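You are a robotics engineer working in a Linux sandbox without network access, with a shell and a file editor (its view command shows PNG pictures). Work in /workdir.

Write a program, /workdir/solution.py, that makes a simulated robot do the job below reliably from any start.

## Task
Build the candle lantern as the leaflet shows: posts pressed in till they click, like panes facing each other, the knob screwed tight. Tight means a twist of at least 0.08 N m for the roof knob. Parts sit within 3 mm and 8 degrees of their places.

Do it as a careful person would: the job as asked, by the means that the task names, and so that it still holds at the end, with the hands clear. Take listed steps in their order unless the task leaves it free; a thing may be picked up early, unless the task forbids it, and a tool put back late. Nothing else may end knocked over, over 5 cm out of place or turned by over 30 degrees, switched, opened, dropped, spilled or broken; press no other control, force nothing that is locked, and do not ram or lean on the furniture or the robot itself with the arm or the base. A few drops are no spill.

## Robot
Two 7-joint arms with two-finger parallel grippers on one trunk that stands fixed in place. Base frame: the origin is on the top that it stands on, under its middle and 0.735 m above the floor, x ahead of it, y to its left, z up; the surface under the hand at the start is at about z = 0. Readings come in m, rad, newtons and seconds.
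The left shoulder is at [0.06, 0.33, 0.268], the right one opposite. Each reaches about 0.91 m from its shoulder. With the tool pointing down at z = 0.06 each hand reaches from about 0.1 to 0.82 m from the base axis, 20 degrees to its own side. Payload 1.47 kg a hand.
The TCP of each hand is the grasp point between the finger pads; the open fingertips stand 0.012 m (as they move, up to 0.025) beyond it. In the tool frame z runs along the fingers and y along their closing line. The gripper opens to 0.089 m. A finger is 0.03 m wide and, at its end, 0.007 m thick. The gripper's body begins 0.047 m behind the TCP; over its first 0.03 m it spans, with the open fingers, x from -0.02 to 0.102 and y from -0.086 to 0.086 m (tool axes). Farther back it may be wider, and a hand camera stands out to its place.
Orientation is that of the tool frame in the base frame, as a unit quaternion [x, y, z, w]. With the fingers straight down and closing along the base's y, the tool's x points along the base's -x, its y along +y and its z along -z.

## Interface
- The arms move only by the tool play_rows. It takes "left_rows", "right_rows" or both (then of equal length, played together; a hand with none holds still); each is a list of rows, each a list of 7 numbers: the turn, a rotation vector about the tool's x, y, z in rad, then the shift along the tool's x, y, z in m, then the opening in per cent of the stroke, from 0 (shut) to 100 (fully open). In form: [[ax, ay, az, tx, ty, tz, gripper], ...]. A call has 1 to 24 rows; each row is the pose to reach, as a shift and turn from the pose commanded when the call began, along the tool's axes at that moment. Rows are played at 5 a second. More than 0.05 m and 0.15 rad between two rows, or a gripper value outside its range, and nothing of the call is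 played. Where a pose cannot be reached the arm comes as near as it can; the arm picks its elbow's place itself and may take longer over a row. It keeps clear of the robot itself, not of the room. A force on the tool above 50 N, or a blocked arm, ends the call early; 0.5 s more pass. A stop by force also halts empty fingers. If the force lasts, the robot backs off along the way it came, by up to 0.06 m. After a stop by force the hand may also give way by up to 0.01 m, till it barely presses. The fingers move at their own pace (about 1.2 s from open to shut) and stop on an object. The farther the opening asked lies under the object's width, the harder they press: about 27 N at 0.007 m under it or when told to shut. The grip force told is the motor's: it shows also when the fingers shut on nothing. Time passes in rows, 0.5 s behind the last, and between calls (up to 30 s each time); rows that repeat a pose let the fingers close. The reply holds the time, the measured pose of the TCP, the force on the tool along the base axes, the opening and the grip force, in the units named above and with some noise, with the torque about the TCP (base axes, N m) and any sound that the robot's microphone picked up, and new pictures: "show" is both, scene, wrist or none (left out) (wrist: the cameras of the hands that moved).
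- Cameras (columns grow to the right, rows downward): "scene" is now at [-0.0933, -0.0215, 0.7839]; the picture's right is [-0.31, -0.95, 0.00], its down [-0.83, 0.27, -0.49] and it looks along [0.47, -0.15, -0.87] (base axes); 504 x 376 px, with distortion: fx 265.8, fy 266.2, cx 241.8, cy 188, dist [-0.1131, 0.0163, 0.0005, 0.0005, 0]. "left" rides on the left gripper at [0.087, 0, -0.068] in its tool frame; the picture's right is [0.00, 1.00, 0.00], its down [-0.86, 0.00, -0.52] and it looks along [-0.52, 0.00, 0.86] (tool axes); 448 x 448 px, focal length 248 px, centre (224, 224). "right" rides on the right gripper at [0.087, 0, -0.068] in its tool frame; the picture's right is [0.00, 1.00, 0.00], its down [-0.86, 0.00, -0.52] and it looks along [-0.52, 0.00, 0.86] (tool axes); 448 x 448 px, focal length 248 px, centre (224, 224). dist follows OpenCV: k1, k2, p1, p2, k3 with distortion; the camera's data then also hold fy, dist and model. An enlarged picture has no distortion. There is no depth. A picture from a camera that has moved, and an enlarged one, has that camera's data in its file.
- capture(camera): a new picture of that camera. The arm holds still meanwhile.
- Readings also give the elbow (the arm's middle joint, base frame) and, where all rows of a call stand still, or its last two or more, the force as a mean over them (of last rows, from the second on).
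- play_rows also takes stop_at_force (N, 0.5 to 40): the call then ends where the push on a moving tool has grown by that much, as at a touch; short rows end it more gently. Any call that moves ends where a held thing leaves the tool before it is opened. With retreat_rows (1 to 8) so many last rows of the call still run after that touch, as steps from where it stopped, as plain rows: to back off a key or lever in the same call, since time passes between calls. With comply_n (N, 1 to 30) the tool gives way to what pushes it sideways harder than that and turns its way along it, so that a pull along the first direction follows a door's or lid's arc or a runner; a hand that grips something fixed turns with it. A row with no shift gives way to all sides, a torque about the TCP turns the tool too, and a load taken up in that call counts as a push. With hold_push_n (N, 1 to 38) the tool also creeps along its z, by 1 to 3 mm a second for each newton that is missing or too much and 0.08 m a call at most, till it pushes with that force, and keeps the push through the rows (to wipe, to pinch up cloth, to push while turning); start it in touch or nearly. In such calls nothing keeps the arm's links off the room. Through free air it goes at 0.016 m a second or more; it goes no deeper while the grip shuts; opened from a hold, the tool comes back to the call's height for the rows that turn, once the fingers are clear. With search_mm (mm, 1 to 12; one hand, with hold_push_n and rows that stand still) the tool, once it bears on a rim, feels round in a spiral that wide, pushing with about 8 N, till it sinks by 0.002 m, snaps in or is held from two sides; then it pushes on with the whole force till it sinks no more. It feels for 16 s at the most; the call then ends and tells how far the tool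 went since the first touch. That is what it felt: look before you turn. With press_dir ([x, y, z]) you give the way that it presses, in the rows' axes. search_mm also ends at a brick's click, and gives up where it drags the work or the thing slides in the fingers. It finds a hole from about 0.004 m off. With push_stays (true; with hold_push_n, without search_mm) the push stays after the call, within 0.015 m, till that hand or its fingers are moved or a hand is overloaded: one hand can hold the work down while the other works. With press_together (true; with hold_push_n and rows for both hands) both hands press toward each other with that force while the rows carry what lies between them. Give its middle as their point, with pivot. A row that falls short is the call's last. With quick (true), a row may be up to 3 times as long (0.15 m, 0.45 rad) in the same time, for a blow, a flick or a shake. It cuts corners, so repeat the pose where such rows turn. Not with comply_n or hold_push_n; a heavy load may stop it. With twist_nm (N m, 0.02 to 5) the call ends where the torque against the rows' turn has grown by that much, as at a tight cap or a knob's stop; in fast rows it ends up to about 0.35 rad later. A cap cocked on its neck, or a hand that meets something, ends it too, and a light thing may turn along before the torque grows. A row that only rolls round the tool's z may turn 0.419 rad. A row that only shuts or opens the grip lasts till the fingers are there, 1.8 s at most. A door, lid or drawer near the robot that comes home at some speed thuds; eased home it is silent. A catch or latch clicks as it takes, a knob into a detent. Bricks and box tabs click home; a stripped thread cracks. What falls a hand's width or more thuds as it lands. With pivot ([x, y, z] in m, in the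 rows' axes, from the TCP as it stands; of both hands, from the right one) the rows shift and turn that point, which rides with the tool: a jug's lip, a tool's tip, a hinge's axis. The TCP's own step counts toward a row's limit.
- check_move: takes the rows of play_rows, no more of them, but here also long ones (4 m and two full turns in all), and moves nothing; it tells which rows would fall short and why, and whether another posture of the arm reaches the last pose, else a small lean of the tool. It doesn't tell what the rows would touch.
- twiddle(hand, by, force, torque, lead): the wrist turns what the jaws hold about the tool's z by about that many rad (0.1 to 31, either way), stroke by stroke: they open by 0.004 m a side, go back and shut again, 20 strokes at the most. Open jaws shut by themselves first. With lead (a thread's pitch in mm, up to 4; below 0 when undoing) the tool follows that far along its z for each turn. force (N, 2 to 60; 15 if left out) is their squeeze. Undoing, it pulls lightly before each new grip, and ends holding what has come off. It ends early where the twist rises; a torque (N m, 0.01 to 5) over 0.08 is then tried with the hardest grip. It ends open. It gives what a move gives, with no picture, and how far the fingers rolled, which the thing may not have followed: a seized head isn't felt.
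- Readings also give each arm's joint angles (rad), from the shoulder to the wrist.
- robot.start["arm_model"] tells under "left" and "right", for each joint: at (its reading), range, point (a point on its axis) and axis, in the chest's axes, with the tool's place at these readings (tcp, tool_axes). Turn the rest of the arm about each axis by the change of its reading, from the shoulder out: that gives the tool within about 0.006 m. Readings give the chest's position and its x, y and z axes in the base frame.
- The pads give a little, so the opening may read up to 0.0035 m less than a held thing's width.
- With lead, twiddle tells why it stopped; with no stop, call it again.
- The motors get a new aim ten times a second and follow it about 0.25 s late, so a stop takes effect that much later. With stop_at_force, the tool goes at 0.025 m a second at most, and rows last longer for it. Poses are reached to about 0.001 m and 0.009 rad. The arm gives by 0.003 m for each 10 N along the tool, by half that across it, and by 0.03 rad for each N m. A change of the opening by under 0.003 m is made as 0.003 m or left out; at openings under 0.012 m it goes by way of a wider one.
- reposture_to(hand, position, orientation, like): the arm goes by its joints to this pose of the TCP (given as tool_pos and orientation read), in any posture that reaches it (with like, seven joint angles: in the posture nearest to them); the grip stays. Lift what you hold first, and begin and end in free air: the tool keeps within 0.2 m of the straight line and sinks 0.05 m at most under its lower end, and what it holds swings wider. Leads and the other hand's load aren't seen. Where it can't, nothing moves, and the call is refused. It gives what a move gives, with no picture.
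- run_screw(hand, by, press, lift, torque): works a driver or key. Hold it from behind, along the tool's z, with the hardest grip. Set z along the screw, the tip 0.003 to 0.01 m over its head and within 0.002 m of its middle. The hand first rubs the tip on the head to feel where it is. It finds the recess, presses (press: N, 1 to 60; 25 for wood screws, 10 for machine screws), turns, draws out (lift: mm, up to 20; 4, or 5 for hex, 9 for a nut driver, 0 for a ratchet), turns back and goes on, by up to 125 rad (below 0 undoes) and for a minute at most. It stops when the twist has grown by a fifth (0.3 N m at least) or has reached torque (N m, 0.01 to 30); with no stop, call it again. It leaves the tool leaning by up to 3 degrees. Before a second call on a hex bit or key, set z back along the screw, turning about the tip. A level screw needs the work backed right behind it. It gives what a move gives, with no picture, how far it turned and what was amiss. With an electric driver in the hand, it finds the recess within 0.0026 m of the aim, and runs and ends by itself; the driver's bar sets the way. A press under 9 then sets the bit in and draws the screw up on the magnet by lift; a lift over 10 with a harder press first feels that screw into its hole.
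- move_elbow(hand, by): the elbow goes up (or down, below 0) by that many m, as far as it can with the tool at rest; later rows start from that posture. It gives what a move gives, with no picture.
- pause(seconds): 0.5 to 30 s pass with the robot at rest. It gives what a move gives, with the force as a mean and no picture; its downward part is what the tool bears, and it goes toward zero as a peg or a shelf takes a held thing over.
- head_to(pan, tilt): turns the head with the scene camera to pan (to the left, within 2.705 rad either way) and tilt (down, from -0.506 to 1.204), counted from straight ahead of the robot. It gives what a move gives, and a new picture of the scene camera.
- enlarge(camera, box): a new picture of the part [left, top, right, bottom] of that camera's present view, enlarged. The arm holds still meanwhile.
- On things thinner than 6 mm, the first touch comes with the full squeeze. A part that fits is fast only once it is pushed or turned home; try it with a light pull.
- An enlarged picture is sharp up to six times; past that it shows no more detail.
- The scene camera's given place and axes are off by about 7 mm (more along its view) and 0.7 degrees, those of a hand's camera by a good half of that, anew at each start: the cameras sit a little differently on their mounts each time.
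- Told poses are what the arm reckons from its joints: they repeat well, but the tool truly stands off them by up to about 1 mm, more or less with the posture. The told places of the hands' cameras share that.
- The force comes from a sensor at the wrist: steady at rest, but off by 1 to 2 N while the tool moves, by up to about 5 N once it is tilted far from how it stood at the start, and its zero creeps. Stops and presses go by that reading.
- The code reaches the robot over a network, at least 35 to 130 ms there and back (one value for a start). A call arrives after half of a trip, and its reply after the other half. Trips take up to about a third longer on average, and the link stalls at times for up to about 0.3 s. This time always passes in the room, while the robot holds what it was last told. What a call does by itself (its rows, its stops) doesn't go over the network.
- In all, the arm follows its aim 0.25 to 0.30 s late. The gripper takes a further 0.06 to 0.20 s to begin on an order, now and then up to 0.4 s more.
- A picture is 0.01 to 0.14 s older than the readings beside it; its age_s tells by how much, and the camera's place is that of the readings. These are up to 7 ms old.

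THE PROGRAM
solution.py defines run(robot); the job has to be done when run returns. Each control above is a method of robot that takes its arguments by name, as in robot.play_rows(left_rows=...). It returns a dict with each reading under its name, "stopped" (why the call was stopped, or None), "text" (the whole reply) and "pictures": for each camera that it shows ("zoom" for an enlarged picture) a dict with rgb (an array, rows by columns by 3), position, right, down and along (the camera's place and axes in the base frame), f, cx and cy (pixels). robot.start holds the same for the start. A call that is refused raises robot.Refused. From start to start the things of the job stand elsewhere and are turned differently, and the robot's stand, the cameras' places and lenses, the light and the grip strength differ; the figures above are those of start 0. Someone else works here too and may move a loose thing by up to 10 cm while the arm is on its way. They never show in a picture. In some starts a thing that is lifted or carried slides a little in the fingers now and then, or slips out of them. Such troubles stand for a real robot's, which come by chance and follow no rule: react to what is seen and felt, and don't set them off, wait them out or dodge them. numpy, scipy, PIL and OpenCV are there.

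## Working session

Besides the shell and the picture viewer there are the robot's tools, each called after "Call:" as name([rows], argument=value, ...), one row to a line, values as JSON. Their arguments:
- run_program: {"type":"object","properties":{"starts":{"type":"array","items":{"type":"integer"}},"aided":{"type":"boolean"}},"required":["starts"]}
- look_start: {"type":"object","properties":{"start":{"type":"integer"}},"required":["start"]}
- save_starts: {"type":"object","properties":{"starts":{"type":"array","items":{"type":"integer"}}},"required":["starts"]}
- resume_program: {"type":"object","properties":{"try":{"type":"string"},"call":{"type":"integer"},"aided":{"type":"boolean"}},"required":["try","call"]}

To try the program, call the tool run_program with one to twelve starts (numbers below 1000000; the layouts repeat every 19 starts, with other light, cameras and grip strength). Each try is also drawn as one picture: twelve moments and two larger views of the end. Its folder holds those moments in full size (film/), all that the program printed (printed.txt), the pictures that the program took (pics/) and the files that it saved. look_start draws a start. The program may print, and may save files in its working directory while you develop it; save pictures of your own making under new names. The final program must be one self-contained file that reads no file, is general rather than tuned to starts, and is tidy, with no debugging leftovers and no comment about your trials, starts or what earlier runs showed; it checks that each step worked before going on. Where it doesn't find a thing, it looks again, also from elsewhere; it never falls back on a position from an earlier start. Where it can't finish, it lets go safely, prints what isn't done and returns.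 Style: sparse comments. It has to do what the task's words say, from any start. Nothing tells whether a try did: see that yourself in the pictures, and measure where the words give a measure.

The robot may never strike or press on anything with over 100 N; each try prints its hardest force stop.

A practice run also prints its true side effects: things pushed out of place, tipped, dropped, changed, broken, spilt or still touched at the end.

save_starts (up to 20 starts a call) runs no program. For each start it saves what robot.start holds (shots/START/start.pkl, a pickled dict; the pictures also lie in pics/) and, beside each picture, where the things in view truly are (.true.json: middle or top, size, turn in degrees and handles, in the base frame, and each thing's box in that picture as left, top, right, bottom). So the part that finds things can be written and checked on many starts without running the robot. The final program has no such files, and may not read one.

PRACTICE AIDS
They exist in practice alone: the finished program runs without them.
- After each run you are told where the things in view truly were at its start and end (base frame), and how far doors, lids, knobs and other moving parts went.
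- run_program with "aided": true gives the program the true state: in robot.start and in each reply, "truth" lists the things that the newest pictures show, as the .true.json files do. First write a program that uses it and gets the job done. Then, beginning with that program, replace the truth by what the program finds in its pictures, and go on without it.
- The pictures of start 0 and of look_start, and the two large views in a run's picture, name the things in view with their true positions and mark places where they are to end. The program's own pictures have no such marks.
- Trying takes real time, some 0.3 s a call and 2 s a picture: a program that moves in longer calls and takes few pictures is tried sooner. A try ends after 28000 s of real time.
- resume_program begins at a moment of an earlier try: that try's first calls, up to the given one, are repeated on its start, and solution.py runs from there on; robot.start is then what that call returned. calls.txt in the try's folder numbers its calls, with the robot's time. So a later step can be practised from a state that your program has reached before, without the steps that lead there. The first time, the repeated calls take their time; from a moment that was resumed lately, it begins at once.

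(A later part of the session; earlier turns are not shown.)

```bash
cd /workdir && sed -n 760,1260p solution.py
```

```text
ARM_FOOT = Shape([block((-75, 75), (-75, 75), (0, 230))])


class Thing:
    def __init__(self, name, shape, place=None):
        self.name, self.shape, self.pose = name, shape, place
        self.lost = place is None

    @property
    def middle(self):
        return carry(self.pose, self.shape.middle)

    @property
    def points(self):
        return carry(self.pose, self.shape.points)

    def around(self, reach):
        return (self.middle[:2] + [[-reach], [reach]]).clip(*WORK_AREA)


def room_for(shape, poses, things):
    return np.min([gap(shape, poses, thing.shape, thing.pose) for thing in things], axis=0)


def room_for_arm(hand, tools, joints, widths, things):
    """The least room around the gripper and the arm at each of the poses."""
    links = hand.chain.links(joints)
    room = np.min([room_for(shape, tools, things) for shape in set(map(gripper, widths))], axis=0)
    for thing in things:
        room = np.minimum(room, thing.shape.distance(carry(inverse(thing.pose), links)).min(1) - LINK_RADIUS)
    return room


def overhead(hand, tool, joints, level):
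    """A posture near the given one with the tool at least that high, drawn in or out as the reach needs."""
    outward = unit((tool[:3, 3] - hand.chain.shoulder) * [1, 1, 0])
    shifts = np.outer([0, -0.02, -0.04, 0.04, -0.07, 0.08, -0.11, -0.16], outward) + UP * max(0, level - tool[2, 3])
    options, strain = hand.chain.solve(shifted(tool, shifts), any_roll=True)
    if not np.isfinite(strain).any():
        return joints
    found = options[np.isfinite(strain).argmax()]
    found[6] = np.clip(joints[6] + wrap(found[6] - joints[6]), hand.chain.low[6], hand.chain.high[6])
    return found


def sweep(hand, stops):
    """Postures along the joints' way through the stops, close enough together to be played as rows."""
    path = [stops[0]]
    for a, b in zip(stops, stops[1:]):
        probe = hand.chain.forward(np.linspace(a, b, 9))[0]
        steps = step_to(probe[:-1], probe[1:])
        count = int(np.ceil(8 * max(norm(steps[:, :3]).max() / 0.03, norm(steps[:, 3:]).max() / 0.125)))
        path += [*np.linspace(a, b, count + 1)[1:], b]


def room_along(hand, stops, things):
    """The room around the arm and what it holds on its way through the stops, and the room that is wanted there."""
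    path = sweep(hand, stops)
    path = np.insert(path, range(1, len(path)), (path[1:] + path[:-1]) / 2, axis=0)
    tools = hand.chain.forward(path)[0]
    room = room_for_arm(hand, tools, path, [hand.width] + [hand.opening] * (not hand.holding), things)
    for sag in (0, SAG) if hand.holding else ():
        room = np.minimum(room, room_for(hand.holding.shape, raised(tools @ hand.held, -sag), things))
    gone = np.r_[0, np.cumsum(norm(np.diff(tools[:, :3, 3], axis=0)))]
    return room, np.minimum(0.025, np.minimum(room[0] + 0.15 * gone, room[-1] + 0.15 * (gone[-1] - gone)) - 2 * MM)


def route(hand, goal, things, high=False):
    """Postures through which the hand, with what it holds, gets to the goal clear of the things."""
    (start, end), strain = hand.chain.solve(np.array([hand.tool, goal]), lenient=True)
    if not np.isfinite(strain[1]):
        raise Trouble(f"the {hand.side} hand cannot reach {goal[:3, 3].round(2)}")
    actual = hand.reading("joint angles")
    start[6] = actual[6] + wrap(start[6] - actual[6])
    if norm(step_to(hand.chain.forward(start[None])[0][0], hand.tool)) > 0.01:
        start = actual

    def candidates(asides):
        if not high:
            yield [start, end]
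        for level in (0.3, 0.36, 0.42) if high else (0.14, 0.2, 0.25, 0.3, 0.36, 0.42):
            for aside in asides:
                yield [start, overhead(hand, shifted(hand.tool, aside), start, level),
                       overhead(hand, shifted(goal, aside), end, level), end]

    for asides in (np.zeros((1, 3)), 0.06 * compass(circuit(6)).T):
        passable = []
        for stops in candidates(asides):
            room, wanted = room_along(hand, stops, things)
            if (room >= wanted).all():
                return stops
            if room.min() > min(3 * MM, room[0] - MM, room[-1] - MM):
                passable.append(((room - wanted).min(), stops))
        if passable:
            return max(passable, key=lambda option: option[0])[1]
    raise Trouble(f"the {hand.side} hand has no clear way to {goal[:3, 3].round(2)}")


def travel(hand, goal, things):
    twisted = abs(hand.reading("joint angles")[2]) > 0.7
    stops = route(hand, goal, things, high=twisted)
    if twisted:
        tools = hand.chain.forward(sweep(hand, stops[:2]))[0]
        hand.play(tools)
        hand.reposture(tools[-1], stops[1])
        stops = stops[1:]
    hand.play(hand.chain.forward(sweep(hand, stops))[0])
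    if norm(step_to(hand.tool, goal)) > 0.05:
        raise Trouble(f"the {hand.side} hand fell short of {goal[:3, 3].round(2)}")


# ---------------------------------------------------------------- how each part is taken and where it goes

class Grasps(NamedTuple):
    """Tool poses in a part's frame, with their costs and the part's width between the jaws."""
    tools: np.ndarray
    costs: np.ndarray
    width: float
    squeeze: float


def grasps(width, heights, spins, depths, leans=(0,), squeeze=7):
    """Fingers down the part's axis, spun about it, then leaned about a point `depth` beyond the TCP."""
    tools, costs = zip(*[(pose(UP * height * MM) @ spin(z=angle) @ spin(y=np.pi + lean) @ pose(-UP * depth * MM),
                          2 * abs(lean) + 0.05 * (depth - depths[0]) + 0.01 * abs(height - heights[0]))
                         for height in heights for angle in spins for depth in depths for lean in leans])
    return Grasps(np.array(tools), np.array(costs), width * MM, squeeze * MM)


def both_ways(*angles):
    return [sign * angle for angle in angles for sign in (1, -1)]


def end_to_end(length, depths, cant):
    """Grasps that close along a round part's axis, or `cant` off it."""
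    middle = pose(UP * length * MM / 2)
    tools, costs = zip(*[(middle @ spin(z=angle) @ spin(x=QUARTER) @ spin(x=off) @ spin(z=roll)
                          @ pose((aside * MM, 0, -depth * MM)), 0.05 * (depth - depths[0] + abs(aside)))
                         for angle in circuit(24) for off in (0, -cant, cant) for roll in circuit(2)
                         for depth in depths for aside in (0, -6, 6)])
    return Grasps(np.array(tools), np.array(costs), length * MM, 7 * MM)


class Kind(NamedTuple):
    seats: list         # its places, in the frame of what bears it
    turns: int          # headings in which it fits a seat
    guide: Shape        # what pictures show of the seat's surroundings
    entry: float        # height over the seat at which it begins to go in
    sunk: float         # height under which it surely is in
    upright: Grasps     # grasps to fit it with
    fallen: Grasps      # grasps to stand it up with
    fastening: str = ""
    spare: tuple = ()   # further grasps that only serve to move it


CANDLE_KIND = Kind([pose(UP * BASE_TOP * MM)], 24, BASE, (RING_TOP - BASE_TOP) * MM, 3 * MM,
                   grasps(2 * CANDLE_RADIUS, [12], circuit(24), [19], squeeze=4),
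                   grasps(2 * CANDLE_RADIUS, [10], circuit(24), [22, 25], both_ways(0.3, 0.6), squeeze=4))
POST_KIND = Kind(POST_SEATS, 4, BASE, TENON * MM, 6 * MM,
                 grasps(18, [POST_TOP - 57], circuit(4), [12]),
                 grasps(18, [90, 65], circuit(4), [18, 21, 24, 27], both_ways(0.5, 0.8, 1.05, 1.3, QUARTER)),
                 "press")
PANE_KIND = Kind(PANE_SEATS, 2, FRAME, (SHOULDER - TENON) * MM, 25 * MM,
                 grasps(3, [PANE_TOP - 30, PANE_TOP - 14], circuit(2), [12], [0, *both_ways(0.15, 0.3, 0.45, 0.6)]),
                 grasps(2 * PANE_HALF, [45, 30, 60, 18], both_ways(QUARTER),
                        tip_reach(2 * PANE_HALF * MM) / MM - np.array([10, 6, 3, 0]), both_ways(QUARTER), squeeze=5))
ROOF_KIND = Kind([pose(UP * (BASE_TOP - TENON + SHOULDER) * MM)], 4, FRAME, (POST_TOP - SHOULDER) * MM, 4 * MM,
                 grasps(28, [33], circuit(24), [20]),
                 grasps(28, [35], circuit(24), [22], both_ways(0.3, 0.6)))
KNOB_KIND = Kind([pose(UP * CHIMNEY_TOP * MM)], 24, ROOF, (STUD_TOP - CHIMNEY_TOP) * MM, 8.3 * MM,
                 grasps(2 * KNOB_RADIUS, [20], circuit(24), [16]),
                 grasps(2 * KNOB_RADIUS, [20], circuit(24), [15, 19, 23], both_ways(0.3, 0.55, 0.8, 1.05, 1.4)),
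                 "screw", (end_to_end(KNOB_TOP, [16, 19], 0.3),
                           grasps(2 * KNOB_RADIUS, [17], circuit(36), [20, 23], both_ways(2.1, 2.3, 2.5))))


class Part(Thing):
    def __init__(self, name, shape, kind, host):
        super().__init__(name, shape)
        self.kind, self.host = kind, host
        self.seat = None
        self.fastened = not kind.fastening


# ---------------------------------------------------------------- the scene

class Scene:
    """What is known of the things on the table."""

    def __init__(self, hands):
        self.table = Thing("table", TABLE, pose())
        self.board, self.leaflet, self.base = Thing("board", BOARD), Thing("leaflet", LEAFLET), Thing("base", BASE)
        self.candle = Part("candle", CANDLE, CANDLE_KIND, self.base)
        self.posts = [Part("post", POST, POST_KIND, self.base) for _ in POST_SEATS]
        self.panes = [Part(name, shape, PANE_KIND, self.base)
                      for name, shape in (("orange pane", ORANGE_PANE), ("white pane", WHITE_PANE)) for _ in range(2)]
        self.roof = Part("roof", ROOF, ROOF_KIND, self.base)
        self.knob = Part("knob", KNOB, KNOB_KIND, self.roof)
        self.parts = [self.candle, *self.posts, *self.panes, self.roof, self.knob]
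        self.fixtures = [Thing("mast", MAST, pose())]
        self.fixtures += [Thing("arm", ARM_FOOT, pose(hand.chain.shoulder * [1, 1, 0])) for hand in hands]

    def obstacles(self, *without):
        things = [self.table, self.board, self.leaflet, self.base, *self.parts, *self.fixtures]
        return [thing for thing in things if thing.pose is not None and thing not in without]

    def sights(self, *without):
        """The shapes that can hide something in a picture, with their poses."""
        return [(thing.shape, thing.pose) for thing in self.obstacles(self.table, self.board, *without)
                if not thing.lost]

    def note_holders(self):
        """Adds the cleats, the rack and the stands, which are where the parts in them stand."""
        holders = [(CLEATS, self.base.pose, yaw_of(self.base.pose))]
        holders += [(RACK, post.pose, yaw_of(self.board.pose)) for post in self.posts if not post.lost]
        holders += [(STAND, pane.pose, yaw_of(pane.pose)) for pane in self.panes if not pane.lost]
        for shape, place, yaw in holders:
            if tilt_of(place) < 10 * DEG:
                self.fixtures.append(Thing("holder", shape, flat([*place[:2, 3], BOARD_TOP * MM], yaw)))

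    def move_host(self, host, place):
        host.pose = place
        for part in self.parts:
            if part.host is host and part.seat is not None:
                self.move_host(part, place @ part.seat)

    def free_seats(self, part):
        """The poses in its host's frame that are open to the part."""
        seats = part.kind.seats
        for other in self.parts:
            if other.kind is part.kind and other.seat is not None:
                seats = [seat for seat in seats if norm((seat - other.seat)[:3, 3]) > MM]
                if part in self.panes:
                    alike = other.shape is part.shape
                    seats = [seat for seat in seats if (norm((seat + other.seat)[:2, 3]) < MM) == alike]
        return np.array([seat @ spin(z=angle) for seat in seats for angle in circuit(part.kind.turns)])

    def seat_poses(self, part):
        return [] if part.host.lost else list(part.host.pose @ self.free_seats(part)[::part.kind.turns])

    def seat_under(self, part, begun=False):
        """The free seat that the part is in (or has at least begun to enter), or None."""
        seats = self.free_seats(part)
        here = inverse(part.host.pose) @ part.pose
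        point = np.zeros(3) if begun else part.shape.middle
        off = carry(here, point) - carry(seats, point)
        off[:, 2] -= np.clip(off[:, 2], 0, begun * (part.kind.entry - 3 * MM))
        turned = norm(step_to(seats, here)[:, 3:]) if part.kind.turns < 24 else np.full(len(seats), tilt_of(here))
        k = np.argmin(norm(off) + 0.02 * turned)
        return seats[k] if norm(off[k]) < 2.5 * MM and turned[k] < (10 if begun else 6) * DEG else None

    def free_spots(self, part):
        """Clear places on the board, near the part."""
        half = BOARD.points.max(0) - part.shape.radius - 0.015
        spots = carry(self.board.pose, [(x, y, BOARD_TOP * MM) for x in np.linspace(-half[0], half[0], 24)
                                        for y in np.linspace(-half[1], half[1], 9)])
        room = np.min([thing.shape.distance(carry(inverse(thing.pose), spots + 5 * MM * UP))
                       for thing in self.obstacles(part, self.table, self.board)], axis=0) - part.shape.radius
        merit = np.where(room > 0.015, np.minimum(room, 0.07) - 0.1 * norm(spots - self.base.middle), -np.inf)
        chosen = []
        while len(chosen) < 4 and np.isfinite(merit.max()):
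            chosen.append(spots[merit.argmax()])
            merit[norm(spots - chosen[-1]) < 0.1] = -np.inf
        return chosen

    def ground(self, points):
        if self.board.lost:
            return np.zeros(points.shape[:-1])
        over = np.abs(carry(inverse(self.board.pose), points)[..., :2]) < BOARD.points.max(0)[:2]
        return BOARD_TOP * MM * over.all(-1)

    def settled(self, thing, poses, slack=0.0):
        """The poses lifted or lowered till they are no more than `slack` above the board or the table."""
        points = carry(poses, thing.shape.skin)
        room = (points[..., 2] - (0 if thing in (self.board, self.leaflet) else self.ground(points))).min(-1)
        return raised(poses, np.clip(room, 0, slack) - room)

    def guesses(self, thing, evidence, area, slack):
        """A few unlike poses within the area that the colours suggest, on the board and off it."""
        shape = thing.shape
        stride = np.clip(np.ptp(shape.points[:, 0]) / 6, 5 * MM, 30 * MM)
        xs, ys = (np.arange(low, high + MM, stride) for low, high in area.T)
        grid = np.array(list(itertools.product(xs, ys, np.arange(0, slack + MM, 0.02))))
        for level in np.unique(self.ground(grid)):
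            spots, poses = grid[self.ground(grid) == level] + level * UP, []
            for rest in shape.rests:
                origin = -carry(rest, shape.middle) * [1, 1, 0] - UP * carry(rest, shape.points)[:, 2].min()
                tried = shifted(rest, spots + origin)
                poses += list(tried[np.argsort(-evidence.rate(tried, 13)[0])[:60]])
            poses = np.array(poses)
            gains, middles = evidence.rate(poses)[0], carry(poses, shape.middle)
            least = max(0, gains.max() / 2)
            for _ in range(8 if thing is self.knob else 4):
                k = gains.argmax()
                if gains[k] <= least:
                    break
                yield poses[k]
                alike = poses[:, :3, 2] @ poses[k, :3, 2] > 0.6
                gains[alike & (norm(middles - middles[k]) < 0.7 * shape.radius)] = 0

    def credit(self, thing, T, views):
        """Below 1 for a pose that is mostly hidden; 0 for one inside another thing."""
        shape, others = thing.shape, self.sights(thing)
        inner = carry(T, shape.middle + 0.6 * (shape.skin - shape.middle))
        if any((other.distance(carry(inverse(place), inner)) < -MM).mean() > 0.4 for other, place in others
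               if other not in (CLEATS, RACK, STAND, LEAFLET)):
            return 0
        seen, whole = (sum(len(visible_edges(view, shape, T, view.camera, hiding)) for view in views)
                       for hiding in (others, ()))
        return min(1, 2 * seen / max(whole, 1))

    def find(self, thing, views, area=WORK_AREA, slack=0.0, hints=(), least_support=0.15):
        """Looks for the thing in the views; returns whether it is there."""
        shape, others = thing.shape, self.sights(thing)
        evidence = Evidence(views, shape, others)
        loose = thing in self.parts
        reach = np.clip(shape.radius / 5, 4 * MM, 20 * MM)
        spreads = [(reach, reach, 0, 0, 0, 0.2)] + [(reach, reach, 3 * MM, 0.2, 0.2, 0.2)] * loose
        doubt = [max(2, shape.radius / MM / 12)] * 2 + [2 * loose, 4 * loose, 4 * loose, 4]
        guesses = [evidence.improve(T, spread, lambda poses: self.settled(thing, poses, slack))
                   for T in self.guesses(thing, evidence, area, slack) for spread in spreads]

        def judged(T):
            T, support = refine(views, shape, T, doubt, others)
            support *= self.credit(thing, T, views)
            gain, seen = np.ravel(evidence.rate(T[None]))
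            borne_out = gain >= 0.05 * seen and support > least_support
            return borne_out * support ** 2 * (gain + 0.2 * shape.radius ** 2), T

        best, most, rivals = None, 0, [*hints, *guesses]
        while rivals:
            merit, T = max(map(judged, rivals), key=lambda option: option[0])
            if merit <= 1.02 * most:
                break
            best, most, rivals = T, merit, [T @ twin for twin in shape.twins]
        if best is not None:
            if thing in self.panes and tilt_of(best) > 20 * DEG and hangs_down(views, best):
                best = best @ pose(PANE_TOP * MM * UP) @ spin(y=np.pi)
            thing.pose, thing.lost = self.settled(thing, best, np.inf), False
        return best is not None


# ---------------------------------------------------------------- plans

LEAST_ROOM = 0.4 * MM
LIFT = 25 * MM
HOVER = 15 * MM
RELEASE = 12 * MM
CHANGE_OF_HANDS = 1.0
FIT, SET_DOWN, HAND_OVER = "fit", "set down", "hand over"


class Way(NamedTuple):
    """Grasps and places to choose among."""
    aim: str
    hands: list
    family: Grasps
    host: Thing
    places: list        # in the host's frame
    entry: float = 0    # how far over its place the part may first touch


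class Plan(NamedTuple):
    cost: float
    aim: str
    hand: Hand
    grasp: np.ndarray   # the tool in the part's frame
    width: float
    squeeze: float
    opening: float
    run_up: float
    host: Thing
    place: np.ndarray
    entry: float


def run_up(part, grasp, width):
    """How far behind the grasp the fingertips are clear of the part."""
    nearest = carry(inverse(grasp), part.shape.points)[..., 2].min(-1)
    return np.clip(tip_reach(width) - nearest + 0.02, 0.045, 0.09)


def effort(hand, stops, widths, things):
    """What it costs to have the hand at all of the stops (stop, option, 4, 4); inf where it can't be."""
    joints, strain = zip(*[hand.chain.solve(tools) for tools in stops])
    cost = np.mean(strain, axis=0) + 0.08 * norm(joints[0] - hand.reading("joint angles"))
    for tools, angles in zip(stops, joints):
        able = np.flatnonzero(np.isfinite(cost))
        if len(able):
            room = room_for_arm(hand, tools[able], angles[able], widths, things)
            cost[able] += np.where(room > LEAST_ROOM, np.square(np.maximum(0, 1.5 - room / 0.01)), np.inf)
    return cost


def best_plan(scene, hand, part, way, margin):
    family, places, things = way.family, np.array(way.places), scene.obstacles(part)
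    opening = min(family.width + 2 * margin, STROKE - 6 * MM)
    back = run_up(part, family.tools, family.width)
    picks = part.pose @ family.tools
    stops = np.array([picks, backed(picks, back / 2), backed(picks, back), raised(picks, LIFT + SAG)])
    downward, costs = picks[:, 2, 2] < -0.2, np.full(len(picks), np.inf)
    if downward.any():
        costs[downward] = family.costs[downward] + effort(hand, stops[:, downward], [family.width, opening], things)
    g, p = (index.ravel() for index in np.meshgrid(np.argsort(costs)[:100], np.arange(len(places))))
    g, p = g[np.isfinite(costs[g])], p[np.isfinite(costs[g])]
    if len(g) == 0:
        return None
    drops = way.host.pose @ places[p] @ family.tools[g]
    joints, strain = hand.chain.solve(drops)
    rough = costs[g] + strain + 0.08 * norm(joints - hand.chain.solve(picks)[0][g])
    if part in scene.posts:
        rough -= 0.5 * norm(drops[:, :2, 3] - hand.chain.shoulder[:2])
    if way.aim == HAND_OVER:
        rough[drops[:, 2, 2] > 0] = np.inf
    order = np.argsort(rough)[:np.isfinite(rough).sum()][:480]
    for first in range(0, len(order), 60):
        k = order[first:first + 60]
        stops = [drops[k], backed(drops[k], back[g[k]]), raised(drops[k], way.entry + HOVER + SAG)]
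        total = rough[k] + effort(hand, stops, [family.width, min(opening, family.width + RELEASE)], things)
        if np.isfinite(total.min()):
            best = k[total.argmin()]
            return Plan(total.min() + CHANGE_OF_HANDS * hand.parked, way.aim, hand, family.tools[g[best]], family.width,
                        family.squeeze, opening, back[g[best]], way.host, places[p[best]], way.entry)
    return None


def first_plan(scene, part, ways):
    for way, margin in ((way, margin) for way in ways if len(way.places) for margin in (10 * MM, 4 * MM)):
        plans = [best_plan(scene, hand, part, way, margin) for hand in way.hands]
        if any(plans):
            return min(filter(None, plans), key=lambda plan: plan.cost)
    return None


def ways_onward(scene, hands, part, seats):
    """Ways to fit the part, then ways to get it upright."""
    kind = part.kind
    yield Way(FIT, hands, kind.upright, part.host, seats, kind.entry)
    if part in scene.panes:
        for hand in sorted(hands, key=lambda hand: norm(part.middle - hand.chain.shoulder)):
            offered = pose((0.42, hand.outward * 0.04, 0.25)) @ spin(x=hand.outward * np.pi / 4)
            yield Way(HAND_OVER, [hand], kind.fallen, scene.table, [offered, offered @ spin(z=np.pi)])
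    elif part in scene.posts:
        yield Way(SET_DOWN, hands, kind.fallen, part.host, seats, kind.entry)
    else:
        spots = [flat(spot, angle) for spot in scene.free_spots(part) for angle in circuit(8)]
        yield Way(SET_DOWN, hands, kind.fallen, scene.table, spots)


def choose_plan(scene, hands, part, seats):
    """A way onward for the part; failing that, a way to a clear place from which there will be one."""
    plan = first_plan(scene, part, ways_onward(scene, hands, part, seats))
    if plan:
        return plan
    here, kind = part.pose, part.kind
    overturned = part is scene.knob and tilt_of(here) > 115 * DEG
    lying = spin(*(103 * DEG - tilt_of(here)) * unit(np.cross(UP, here[:3, 2]))) @ here
    for attitude in (lying, here) if overturned else (here,):
        attitude = shifted(attitude, -carry(attitude, part.shape.middle))
        places = [scene.settled(part, flat(spot, a) @ attitude) for spot in scene.free_spots(part) for a in circuit(6)]
        options = []
        for _ in range(10):
            plan = first_plan(scene, part, [Way(SET_DOWN, hands, family, scene.table, places)
                                            for family in (kind.upright, kind.fallen, *kind.spare)])
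            if plan is None:
                break
            part.pose = plan.place
            onward = plan if overturned else first_plan(scene, part, ways_onward(scene, hands, part, seats))
            part.pose = here
            options += [(plan.cost + onward.cost, plan)] if onward else []
            places = [place for place in places if not np.allclose(place, plan.place)]
        if options:
            return min(options, key=lambda option: option[0])[1]
    raise Trouble(f"no hand can get at the {part.name}")


def vantage(scene, hand, part, distance, earlier):
    """The cost and the tool pose of a good view of the part, unlike the earlier ones."""
    ways = np.array([np.cos(tilt) * UP + np.sin(tilt) * compass(a) for tilt in (0.3, 0.55, 0.8) for a in circuit(10)])
    places, normals, _, _ = part.shape.surface(60)
    places, normals = carry(part.pose, places), normals @ part.pose[:3, :3].T
    shown = []
    for way in ways:
        eye = part.middle + distance * way
        hidden = np.any([blocked(carry(inverse(place), eye), carry(inverse(place), places), shape.bulk, -MM)
                         for shape, place in scene.sights(part)], axis=0)
        shown.append(np.maximum(0, normals @ way)[~hidden].sum())
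    costs = 2.5 * (1 - np.array(shown) / max(*shown, 1e-9))
    for view in earlier:
        costs += 12 * np.maximum(0, ways @ unit(view.camera[:3, 3] - part.middle) - 0.65)
    way, ahead, reach = (grid.ravel() for grid in np.meshgrid(range(len(ways)), circuit(8), (1, 1.3)))
    tools = hand.aimed(part.middle + (distance * reach)[:, None] * ways[way], part.middle, compass(ahead).T)
    joints, strain = hand.chain.solve(tools)
    costs = costs[way] + strain + 2 * (reach - 1) + tilt_of(tools @ spin(y=np.pi)) ** 2
    costs += CHANGE_OF_HANDS if hand.parked else 0.25 * norm(joints - hand.reading("joint angles"))
    order = np.argsort(costs)[:np.isfinite(costs).sum()]
    for first in range(0, len(order), 30):
        k = order[first:first + 30]
        clear = k[room_for_arm(hand, tools[k], joints[k], [STROKE], scene.obstacles()) > 0.025]
        if len(clear):
```

```bash
cd /workdir && cat src/i_job.py
```

```text
# ---------------------------------------------------------------- the job

SIDE_STIFFNESS, PUSH_STIFFNESS, TURN_GIVE = 6700, 2200, 0.03
FEELING, TIGHTENING, THREAD_PITCH = 6.5, 0.12, 1 * MM
OVERVIEW_AIMS = ((0.29, 0.18, 0.31, 0.03, 0.8), (0.5, 0.2, 0.62, 0.03, 0.8), (0.4, -0.05, 0.46, 0.12, 0.6))
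UNSEEN = Thing("things not yet seen", Shape([block((100, 900), (-380, 380), (0, 135))]), pose())


class Builder:
    def __init__(self, robot):
        self.hands = [Hand(robot, side) for side in ("left", "right")]
        self.scene = Scene(self.hands)
        self.unseen = [UNSEEN]

    # -------- moving

    def go(self, hand, tool):
        for other in self.hands:
            if other is not hand and not other.holding:
                self.park(other)
        hand.parked = False
        travel(hand, tool, self.scene.obstacles(hand.holding) + self.unseen)

    def park(self, hand):
        """Takes the hand aside, from where its camera sees the other hand's work."""
        if not hand.parked:
            side, hand.opening = hand.outward, STROKE
            travel(hand, pose((0.34, side * 0.47, 0.34)) @ spin(z=-side * 1.3) @ spin(y=np.pi - 0.55),
                   self.scene.obstacles() + self.unseen)
            hand.parked = True

    def picture_from(self, hand, tool, points=None, margin=12 * MM):
        hand.opening = STROKE
        self.go(hand, tool)
        hand.rest()
        return hand.look(points, margin)

    # -------- looking

    def pictures(self, hand, aims, points=None):
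        """Pictures for those of the aims, each (eye, target, ahead), that the hand can get to."""
        views = []
        for aim in aims:
            try:
                views.append(self.picture_from(hand, hand.aimed(*aim), points))
            except Trouble as trouble:
                print(f"One view left out: {trouble}.")
                debug('TROUBLE view', trouble)
        return views

    def overview(self, height):
        views = []
        for hand in sorted(self.hands, key=lambda hand: hand.parked):
            side = hand.outward
            own = self.pictures(hand, [((x, side * y, height), (tx, side * ty, 0), compass(side * a))
                                       for x, y, tx, ty, a in OVERVIEW_AIMS])
            if own:
                hand.cast[:] = colour_cast(own)
            views += own
        return views

    def survey(self):
        """Finds the things, and corrects both cameras' mounts and both arms' reckoning by the base."""
        scene = self.scene
        for hand in self.hands:
            hand.line(raised(hand.tool, 0.36 - hand.tool[2, 3]), 0.04)
        large, views = [scene.board, scene.leaflet, scene.roof, scene.base], []
        for height in (0.45, 0.48, 0.42):
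            views += self.overview(height)
            if all([scene.find(thing, views) for thing in large]):
                break
        if scene.board.lost or scene.base.lost:
            raise Trouble("the base on its board was not found")
        seen = {hand: self.calibrate(hand) for hand in sorted(self.hands, key=lambda hand: hand.parked)}
        one, other = seen.values()
        scene.base.pose = scene.settled(scene.base, nudged(one, step_to(one, other) / 2))
        for hand, place in seen.items():
            hand.offset = (scene.base.pose - place)[:3, 3]
        for thing in [*large[:3], *scene.posts, *scene.panes, scene.candle, scene.knob]:
            scene.find(thing, views, hints=[] if thing.lost else [thing.pose])
        scene.note_holders()
        self.unseen = []

    def calibrate(self, hand):
        """Corrects the mount of the hand's camera; returns the base's pose as that hand sees it."""
        base, views, support = self.scene.base, [], 0
        for extra in (0, 0.6):
            aims = []
            for angle, tilt in ((0.1, 0.55), (1.6, 0.3), (3.1, 0.2), (4.4, 0.55), (3.0, 0.6)):
                ahead = compass(hand.outward * (angle + extra))
                eye = base.middle + (0.285 + extra / 20) * (np.cos(tilt) * UP - np.sin(tilt) * ahead)
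                aims.append((eye, base.middle, ahead))
            views += self.pictures(hand, aims, base.points)
            if len(views) >= 4:
                hand.mount[:] = np.eye(4)
                place, support = calibrate(views, hand.mount, base.pose, self.scene.sights(base))
                debug('calibrated', hand.side, show(place), show(hand.mount), round(support, 2))
                if support > 0.42:
                    break
        if support < 0.3:
            raise Trouble(f"the {hand.side} camera does not show the base clearly")
        base.pose = place
        return place

    def inspect(self, part, distance, count, zoom, earlier=()):
        """The earlier views of the part and so many more from other sides."""
        views = list(earlier)
        for _ in range(count):
            options = [(*vantage(self.scene, hand, part, distance, views), hand) for hand in self.hands]
            cost, tool, hand = min(options, key=lambda option: option[0])
            if tool is None:
                raise Trouble(f"there is no view of the {part.name}")
            views.append(self.picture_from(hand, tool, part.points if zoom else None, 20 * MM))
        return views

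    def search(self):
        """Looks over the whole table again for the parts that are not yet fitted."""
        scene = self.scene
        loose = [part for part in scene.parts if part.seat is None]
        for part in loose:
            if part.lost and part.pose is not None:
                part.pose = scene.settled(part, part.pose)
        views = self.overview(0.4)
        for part in loose:
            part.lost = part.lost or not scene.find(part, views, part.around(0.02), hints=[part.pose])
        for part in loose:
            if part.lost and not scene.find(part, views, slack=0.025, hints=scene.seat_poses(part)):
                scene.find(part, views, scene.base.around(0.07), slack=0.17)

    def locate(self, part):
        """Sets the part's pose by close views, searching ever more widely if it is not where it was."""
        scene = self.scene

        def seats():
            return [T for T in scene.seat_poses(part) if norm((T - part.pose)[:2, 3]) < 0.04]

        def close_by():
            views = []
            for _ in range(3):
                middle, axis = part.middle, part.pose[:3, 2]
                views = self.inspect(part, 0.16 + part.shape.radius, 2, zoom=True, earlier=views[-2:])
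                if not scene.find(part, views, part.around(0.025), 0.025, [part.pose, *seats()], least_support=0.3):
                    return False
                if norm(part.middle - middle) < 8 * MM and part.pose[:3, 2] @ axis > 0.95:
                    break
            return True

        def near_by():
            return scene.find(part, self.inspect(part, 0.3, 3, zoom=False), part.around(0.2), 0.025, seats())

        if part.lost or not (close_by() or near_by() and close_by()):
            part.lost = True
            self.search()
            part.lost = part.lost or not close_by()
        if part.lost:
            raise Trouble(f"the {part.name} was not found")

    def confirm(self, hand, part, doubt, least_support):
        """Checks by one picture that the part is where it is thought to be, and takes its pose from that."""
        view, others = hand.look(part.points), self.scene.sights(part)
        place, support = refine([view], part.shape, part.pose, doubt, others)
        moved = norm(carry(place, part.shape.points) - part.points).max()
        debug('   confirm', part.name, 'moved %.1f support %.2f' % (moved / MM, support), show(place))
        sketch('confirm_' + part.name, [view], [(part.shape, place)], others)
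        if support < least_support or moved > 6 * MM:
            raise Trouble(f"the {part.name} is not where it was")
        part.pose = place

    def sight_in(self, hand, part, plan):
        """Measures, in the same pictures, how the part sits in the hand and where its seat is."""
        scene, host, guide = self.scene, plan.host, part.kind.guide
        tool, target = hand.tool, host.pose @ plan.place
        part.pose = tool @ hand.held
        foot = part.shape.points[part.shape.points[:, 2] < MM]
        rim = carry(raised(target, plan.entry), foot)
        views, side_view = [hand.look(np.r_[part.points, rim], 25 * MM)], None
        if part in scene.posts + scene.panes:
            near = carry(part.pose, foot)
            k = norm(near - views[0].camera[:3, 3]).argmin()
            views.append(hand.look(np.array([near[k], rim[k]]), 20 * MM))
            side_view = next(other for other in self.hands if other is not hand).look(part.points - SAG / 2 * UP, SAG)
            side_view.covers += views[0].covers + scene.sights(part)
        hand.held = measure_hold(views, side_view, part.shape, tool, hand.held, hand.width, firm=plan.aim == FIT)
        part.pose = tool @ hand.held
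        if host is not scene.table:
            others = scene.sights(host, *(scene.posts if guide is FRAME else []))
            place, support = refine(views, guide, host.pose, (1.2, 1.2, 0.4, 0, 0, 0.7), others)
            debug('   guide', np.round(step_to(host.pose, place) / ([MM] * 3 + [DEG] * 3), 2), 'support %.2f' % support, show(place))
            if support > 0.2:
                scene.move_host(host, place)
        sketch('hand_' + part.name, views + [side_view] * bool(side_view), [(part.shape, part.pose), (guide, host.pose)], [])

    # -------- handling

    def take(self, part, plan):
        hand = plan.hand
        hand.opening = plan.opening
        self.go(hand, backed(part.pose @ plan.grasp, plan.run_up))
        hand.rest()
        self.confirm(hand, part, (1.5, 1.5, 0.5, 0.5, 0.5, 1), 0.25)
        tool = part.pose @ plan.grasp
        hand.settle(backed(tool, plan.run_up), MM)
        if hand.line(backed(tool, 8 * MM), 5 * MM, stop_at_force=6) or hand.line(tool, 2 * MM, stop_at_force=6):
            if norm(step_to(hand.tool, tool)[:3]) > 3 * MM:
                hand.line(backed(tool, plan.run_up))
                raise Trouble(f"the fingers met something on their way to the {part.name}")
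        if part in self.scene.panes and plan.width > PANE_HALF * MM:
            growth = tip_reach(plan.width) - tip_reach(plan.opening)
            if hand.line(backed(tool, -growth - 5 * MM), MM, stop_at_force=3):
                hand.line(backed(hand.tool, growth - MM))
        debug('   at grasp', np.round(step_to(hand.tool, tool) / ([MM] * 3 + [DEG] * 3), 2), hand.load)
        hand.free = hand.load
        hand.grip(max(0, plan.width - plan.squeeze))
        debug('   gripped', hand.width, hand.reading('grasp_force'), hand.load)
        if not max(plan.width - 3.5 * MM, hand.opening + 1.2 * MM) < hand.width < plan.width + 2.5 * MM:
            hand.grip(plan.opening)
            hand.line(backed(tool, plan.run_up))
            raise Trouble(f"the {part.name} was not between the fingers")
        hand.holding, hand.sounds = part, ""
        hand.held = shifted(inverse(plan.grasp), (inverse(hand.tool) @ tool)[:3, 3] * [1, 0, 1])
        hand.way_back = plan._replace(aim=SET_DOWN, host=self.scene.table, place=part.pose, entry=0.02)

    def hand_over(self, plan, seats):
        """Holds the part up for the other hand to take; returns the plan by which that hand fits it."""
        scene, giver, part = self.scene, plan.hand, plan.hand.holding
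        self.lift_clear(giver)
        self.go(giver, plan.place @ inverse(giver.held))
        giver.rest()
        self.sight_in(giver, part, plan)
        scene.fixtures.append(Thing("hand", gripper(giver.width), giver.tool))
        try:
            takers = [hand for hand in self.hands if hand is not giver]
            plan = first_plan(scene, part, [next(ways_onward(scene, takers, part, seats))])
            if plan is None:
                raise Trouble(f"the other hand cannot take the {part.name} over")
            self.take(part, plan)
        finally:
            scene.fixtures.pop()
        plan.hand.way_back, giver.holding = plan, None
        self.let_go(giver)
        self.park(giver)
        return plan

    def lift_clear(self, hand):
        part = hand.holding
        heights = LIFT * np.arange(1, 6)
        room = room_for(part.shape, raised(hand.tool @ hand.held, heights), self.scene.obstacles(part))
        hand.line(raised(hand.tool, heights[np.argmax(room > 8 * MM)] + SAG), 0.01)

    def lower(self, hand, place, entry, sunk, lowest):
        """Feels what the hand holds down into its place; returns whether it came to rest between `sunk` and `lowest`.

        Side loads are given way to. Where it sits on a rim, it is lifted and set a little away from that rim.
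        """
        goal = place @ inverse(hand.held)
        hand.line(raised(goal, entry + HOVER))
        hand.line(raised(goal, entry + 9 * MM))
        hand.free = hand.load
        hand.line(raised(goal, entry + 4 * MM))
        last, stuck, hops = np.inf, 0, 0
        for _ in range(90):
            here, push = hand.tool @ hand.held, hand.push
            height = here[2, 3] - place[2, 3]
            debug('     feel', np.round(step_to(place, here) / ([MM] * 3 + [DEG] * 3), 2), push, level=2)
            if norm((here - place)[:2, 3]) > 6 * MM or height < lowest:
                break
            if height < sunk and push[2] > 3.5:
                debug('   lowered', np.round(step_to(place, here) / ([MM] * 3 + [DEG] * 3), 2), push, hand.sounds)
                return True
            stuck, last = stuck + 1 if push[2] > 3.5 and last - height < 0.4 * MM else 0, height
            centre = carry(inverse(hand.tool), here[:3, 3] + UP * np.clip(entry - height, 0, entry) / 2)
            arm = hand.tool[:3, :3] @ centre
            side, twist = push[:3] * [1, 1, 0], push[3:] - np.cross(arm, push[:3])
            if stuck < 2:
                give = 1 / SIDE_STIFFNESS + TURN_GIVE * arm[2] ** 2
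                step = 0.8 * np.r_[give * side * (norm(side) > 0.6), TURN_GIVE * twist * (norm(twist) > 0.07)]
                sliding = push[2] < 1.5 and 20 * MM < height < entry - 8 * MM
                step[2] = -8 * MM if sliding else (push[2] - FEELING) / PUSH_STIFFNESS
                hand.play(between(hand.tool, nudged(hand.tool, step, centre), 4 * MM))
                continue
            away = np.cross(twist, UP) / push[2]
            away = away if norm(away) > 0.014 else side if norm(side) > 0.6 else compass(2.4 * hops)
            debug('   BLOCKED %.1f' % (height / MM), push, away)
            hops, stuck = hops + 1, 0
            if hops > 7:
                break
            hand.play([raised(hand.tool, push[2] / PUSH_STIFFNESS + 2 * MM)])
            hand.line(shifted(goal, (here - place)[:3, 3] + 0.8 * MM * unit(away) + 1.5 * MM * UP))
        hand.line(raised(hand.tool, entry + HOVER + SAG - height), 0.01)
        return False

    def bring(self, plan):
        """Carries what the hand holds to the plan's place and lowers it in."""
        hand, part, taken = plan.hand, plan.hand.holding, plan.hand.held
        sunk, lowest = (9 * MM, -40 * MM) if plan.host is self.scene.table else (part.kind.sunk, -10 * MM)
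        self.lift_clear(hand)
        for _ in range(3):
            above = raised(plan.host.pose @ plan.place, plan.entry + HOVER + SAG) @ inverse(hand.held)
            if part is self.scene.roof:
                above = above @ pose((-0.075, 0, 0))
            self.go(hand, above)
            hand.rest()
            hand.held = taken
            self.sight_in(hand, part, plan)
            if self.lower(hand, plan.host.pose @ plan.place, plan.entry, sunk, lowest):
                return
        raise Trouble(f"the {part.name} does not go in")

    def press(self, hand):
        """Pushes straight down in short steps, taking out any side load, till the click."""
        upright = hand.tool
        for _ in range(24):
            push = hand.push
            debug('     press', push.round(2), np.round(step_to(upright, hand.tool) / ([MM] * 3 + [DEG] * 3), 2), level=2)
            if "snap" in hand.sounds or "click" in hand.sounds:
                debug('   snapped', push.round(1), hand.sounds)
                return
            if push[2] > 41:
                break
            step = step_to(hand.tool, upright) + np.r_[push[:3] / SIDE_STIFFNESS, push[3:] * TURN_GIVE]
            step[2] = -min(2.2 * MM, (43 - push[2]) / PUSH_STIFFNESS)
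            hand.play([nudged(hand.tool, step)])
        self.let_go(hand)
        raise Trouble("the post did not click")

    def screw(self, hand, place):
        """Turns the knob down in bouts, setting the jaws back on its head after each, till it is tight twice over."""
        knob, hand.holding = hand.holding, None
        knob.pose = hand.tool @ hand.held
        height, tight = knob.pose[2, 3] - place[2, 3], 0
        head = carry(place, UP * inverse(hand.held)[2, 3])
        for _ in range(9):
            hand.call("twiddle", hand=hand.side, by=10, force=15, torque=TIGHTENING, lead=THREAD_PITCH / MM)
            debug('   twiddled', hand.tool[:3, 3] - head, [l for l in hand.reply['text'].splitlines() if l.startswith(('fingers', 'strokes', 'stopped', 'heard'))])
            hand.opening = max(hand.width, (2 * KNOB_RADIUS + 8) * MM)
            tight = tight + 1 if "rose to the torque" in hand.reply["text"] else 0
            if tight == 2:
                return
            height = max(0, height - hand.reply.get("fingers rolled", 0) / (2 * np.pi) * THREAD_PITCH)
            hand.settle(flat(head + height * UP, yaw_of(hand.tool @ spin(y=np.pi))) @ spin(y=np.pi), 0.7 * MM)
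        self.let_go(hand)
        raise Trouble(f"the {knob.name} did not come tight")

    def let_go(self, hand):
        """Takes the load off the tool, opens it and draws it back."""
        if hand.holding:
            for _ in range(5):
                push = hand.push
                if push[2] < 2.5 and norm(push[:2]) < 2.5:
                    break
                rise = 0.8 * min(push[2] - 1, 12) / PUSH_STIFFNESS
                hand.play([nudged(hand.tool, np.r_[push[:2] / SIDE_STIFFNESS, rise, push[3:] * TURN_GIVE])])
                debug('     ease', hand.push.round(2), level=2)
            hand.holding.pose, hand.holding = hand.tool @ hand.held, None
        plan = hand.way_back
        hand.grip(min(plan.opening, plan.width + RELEASE))
        hand.line(backed(hand.tool, plan.run_up), 0.012)

    def put_back(self):
        for hand in self.hands:
            if hand.holding:
                self.bring(hand.way_back)
                self.let_go(hand)

    def attempt(self, part):
        """Finds the part and takes it one step nearer to its seat; notes the seat if it is then seen in it."""
        scene, kind = self.scene, part.kind
        self.put_back()
        self.locate(part)
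        part.seat = scene.seat_under(part) if part.fastened else None
        if part.seat is not None:
            return
        begun = scene.seat_under(part, begun=True) if kind.fastening else None
        seats = scene.free_seats(part) if begun is None else [begun]
        plan = choose_plan(scene, self.hands, part, seats)
        debug('  plan', part.name, plan.hand.side, 'cost %.2f' % plan.cost, 'final' if plan.aim == FIT else 'STAGE', show(plan.grasp), '->', plan.host.name, show(plan.place))
        part.fastened = not kind.fastening
        self.take(part, plan)
        if plan.aim == HAND_OVER:
            plan = self.hand_over(plan, seats)
        if begun is None or plan.aim != FIT:
            self.bring(plan)
        hand, place = plan.hand, plan.host.pose @ plan.place
        if plan.aim == FIT and kind.fastening == "press":
            self.press(hand)
        if plan.aim == FIT and kind.fastening == "screw":
            self.screw(hand, place)
        part.fastened |= plan.aim == FIT
        self.let_go(hand)
        part.pose = place
        if plan.aim == FIT:
            self.confirm(hand, part, (1, 1, 1, 0.7, 0.7, 0.7), 0.48)
            part.seat = scene.seat_under(part)

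    def build(self):
        self.survey()
        for part in self.scene.parts:
            debug('PART', part.name, _B.update(part=part.name) or '')
            troubles = 0
            for _ in range(12):
                try:
                    self.attempt(part)
                except Trouble as trouble:
                    print(f"Trying again: {trouble}.")
                    debug('TROUBLE', trouble)
                    troubles += 1
                    part.lost |= troubles % 3 == 0
                if part.seat is not None:
                    part.pose = part.host.pose @ part.seat
                    break
            else:
                raise Trouble(f"the {part.name} could not be fitted")

    def withdraw(self):
        """Parks both hands; what could not be put back is lowered till it touches."""
        for hand in self.hands:
            if hand.holding:
                hand.line(raised(hand.tool, -hand.tool[2, 3]), 5 * MM, stop_at_force=4)
                self.let_go(hand)
            self.park(hand)


def run(robot):
    builder = Builder(robot)
    watch(builder)
    for stage in (builder.build, builder.put_back, builder.withdraw):
        try:
            stage()
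        except Trouble as trouble:
            print(f"Stopped: {trouble}.")
    missing = [part.name for part in builder.scene.parts if part.seat is None]
    print(f"Not done: {', '.join(missing)}." if missing else "The lantern is built.")
```

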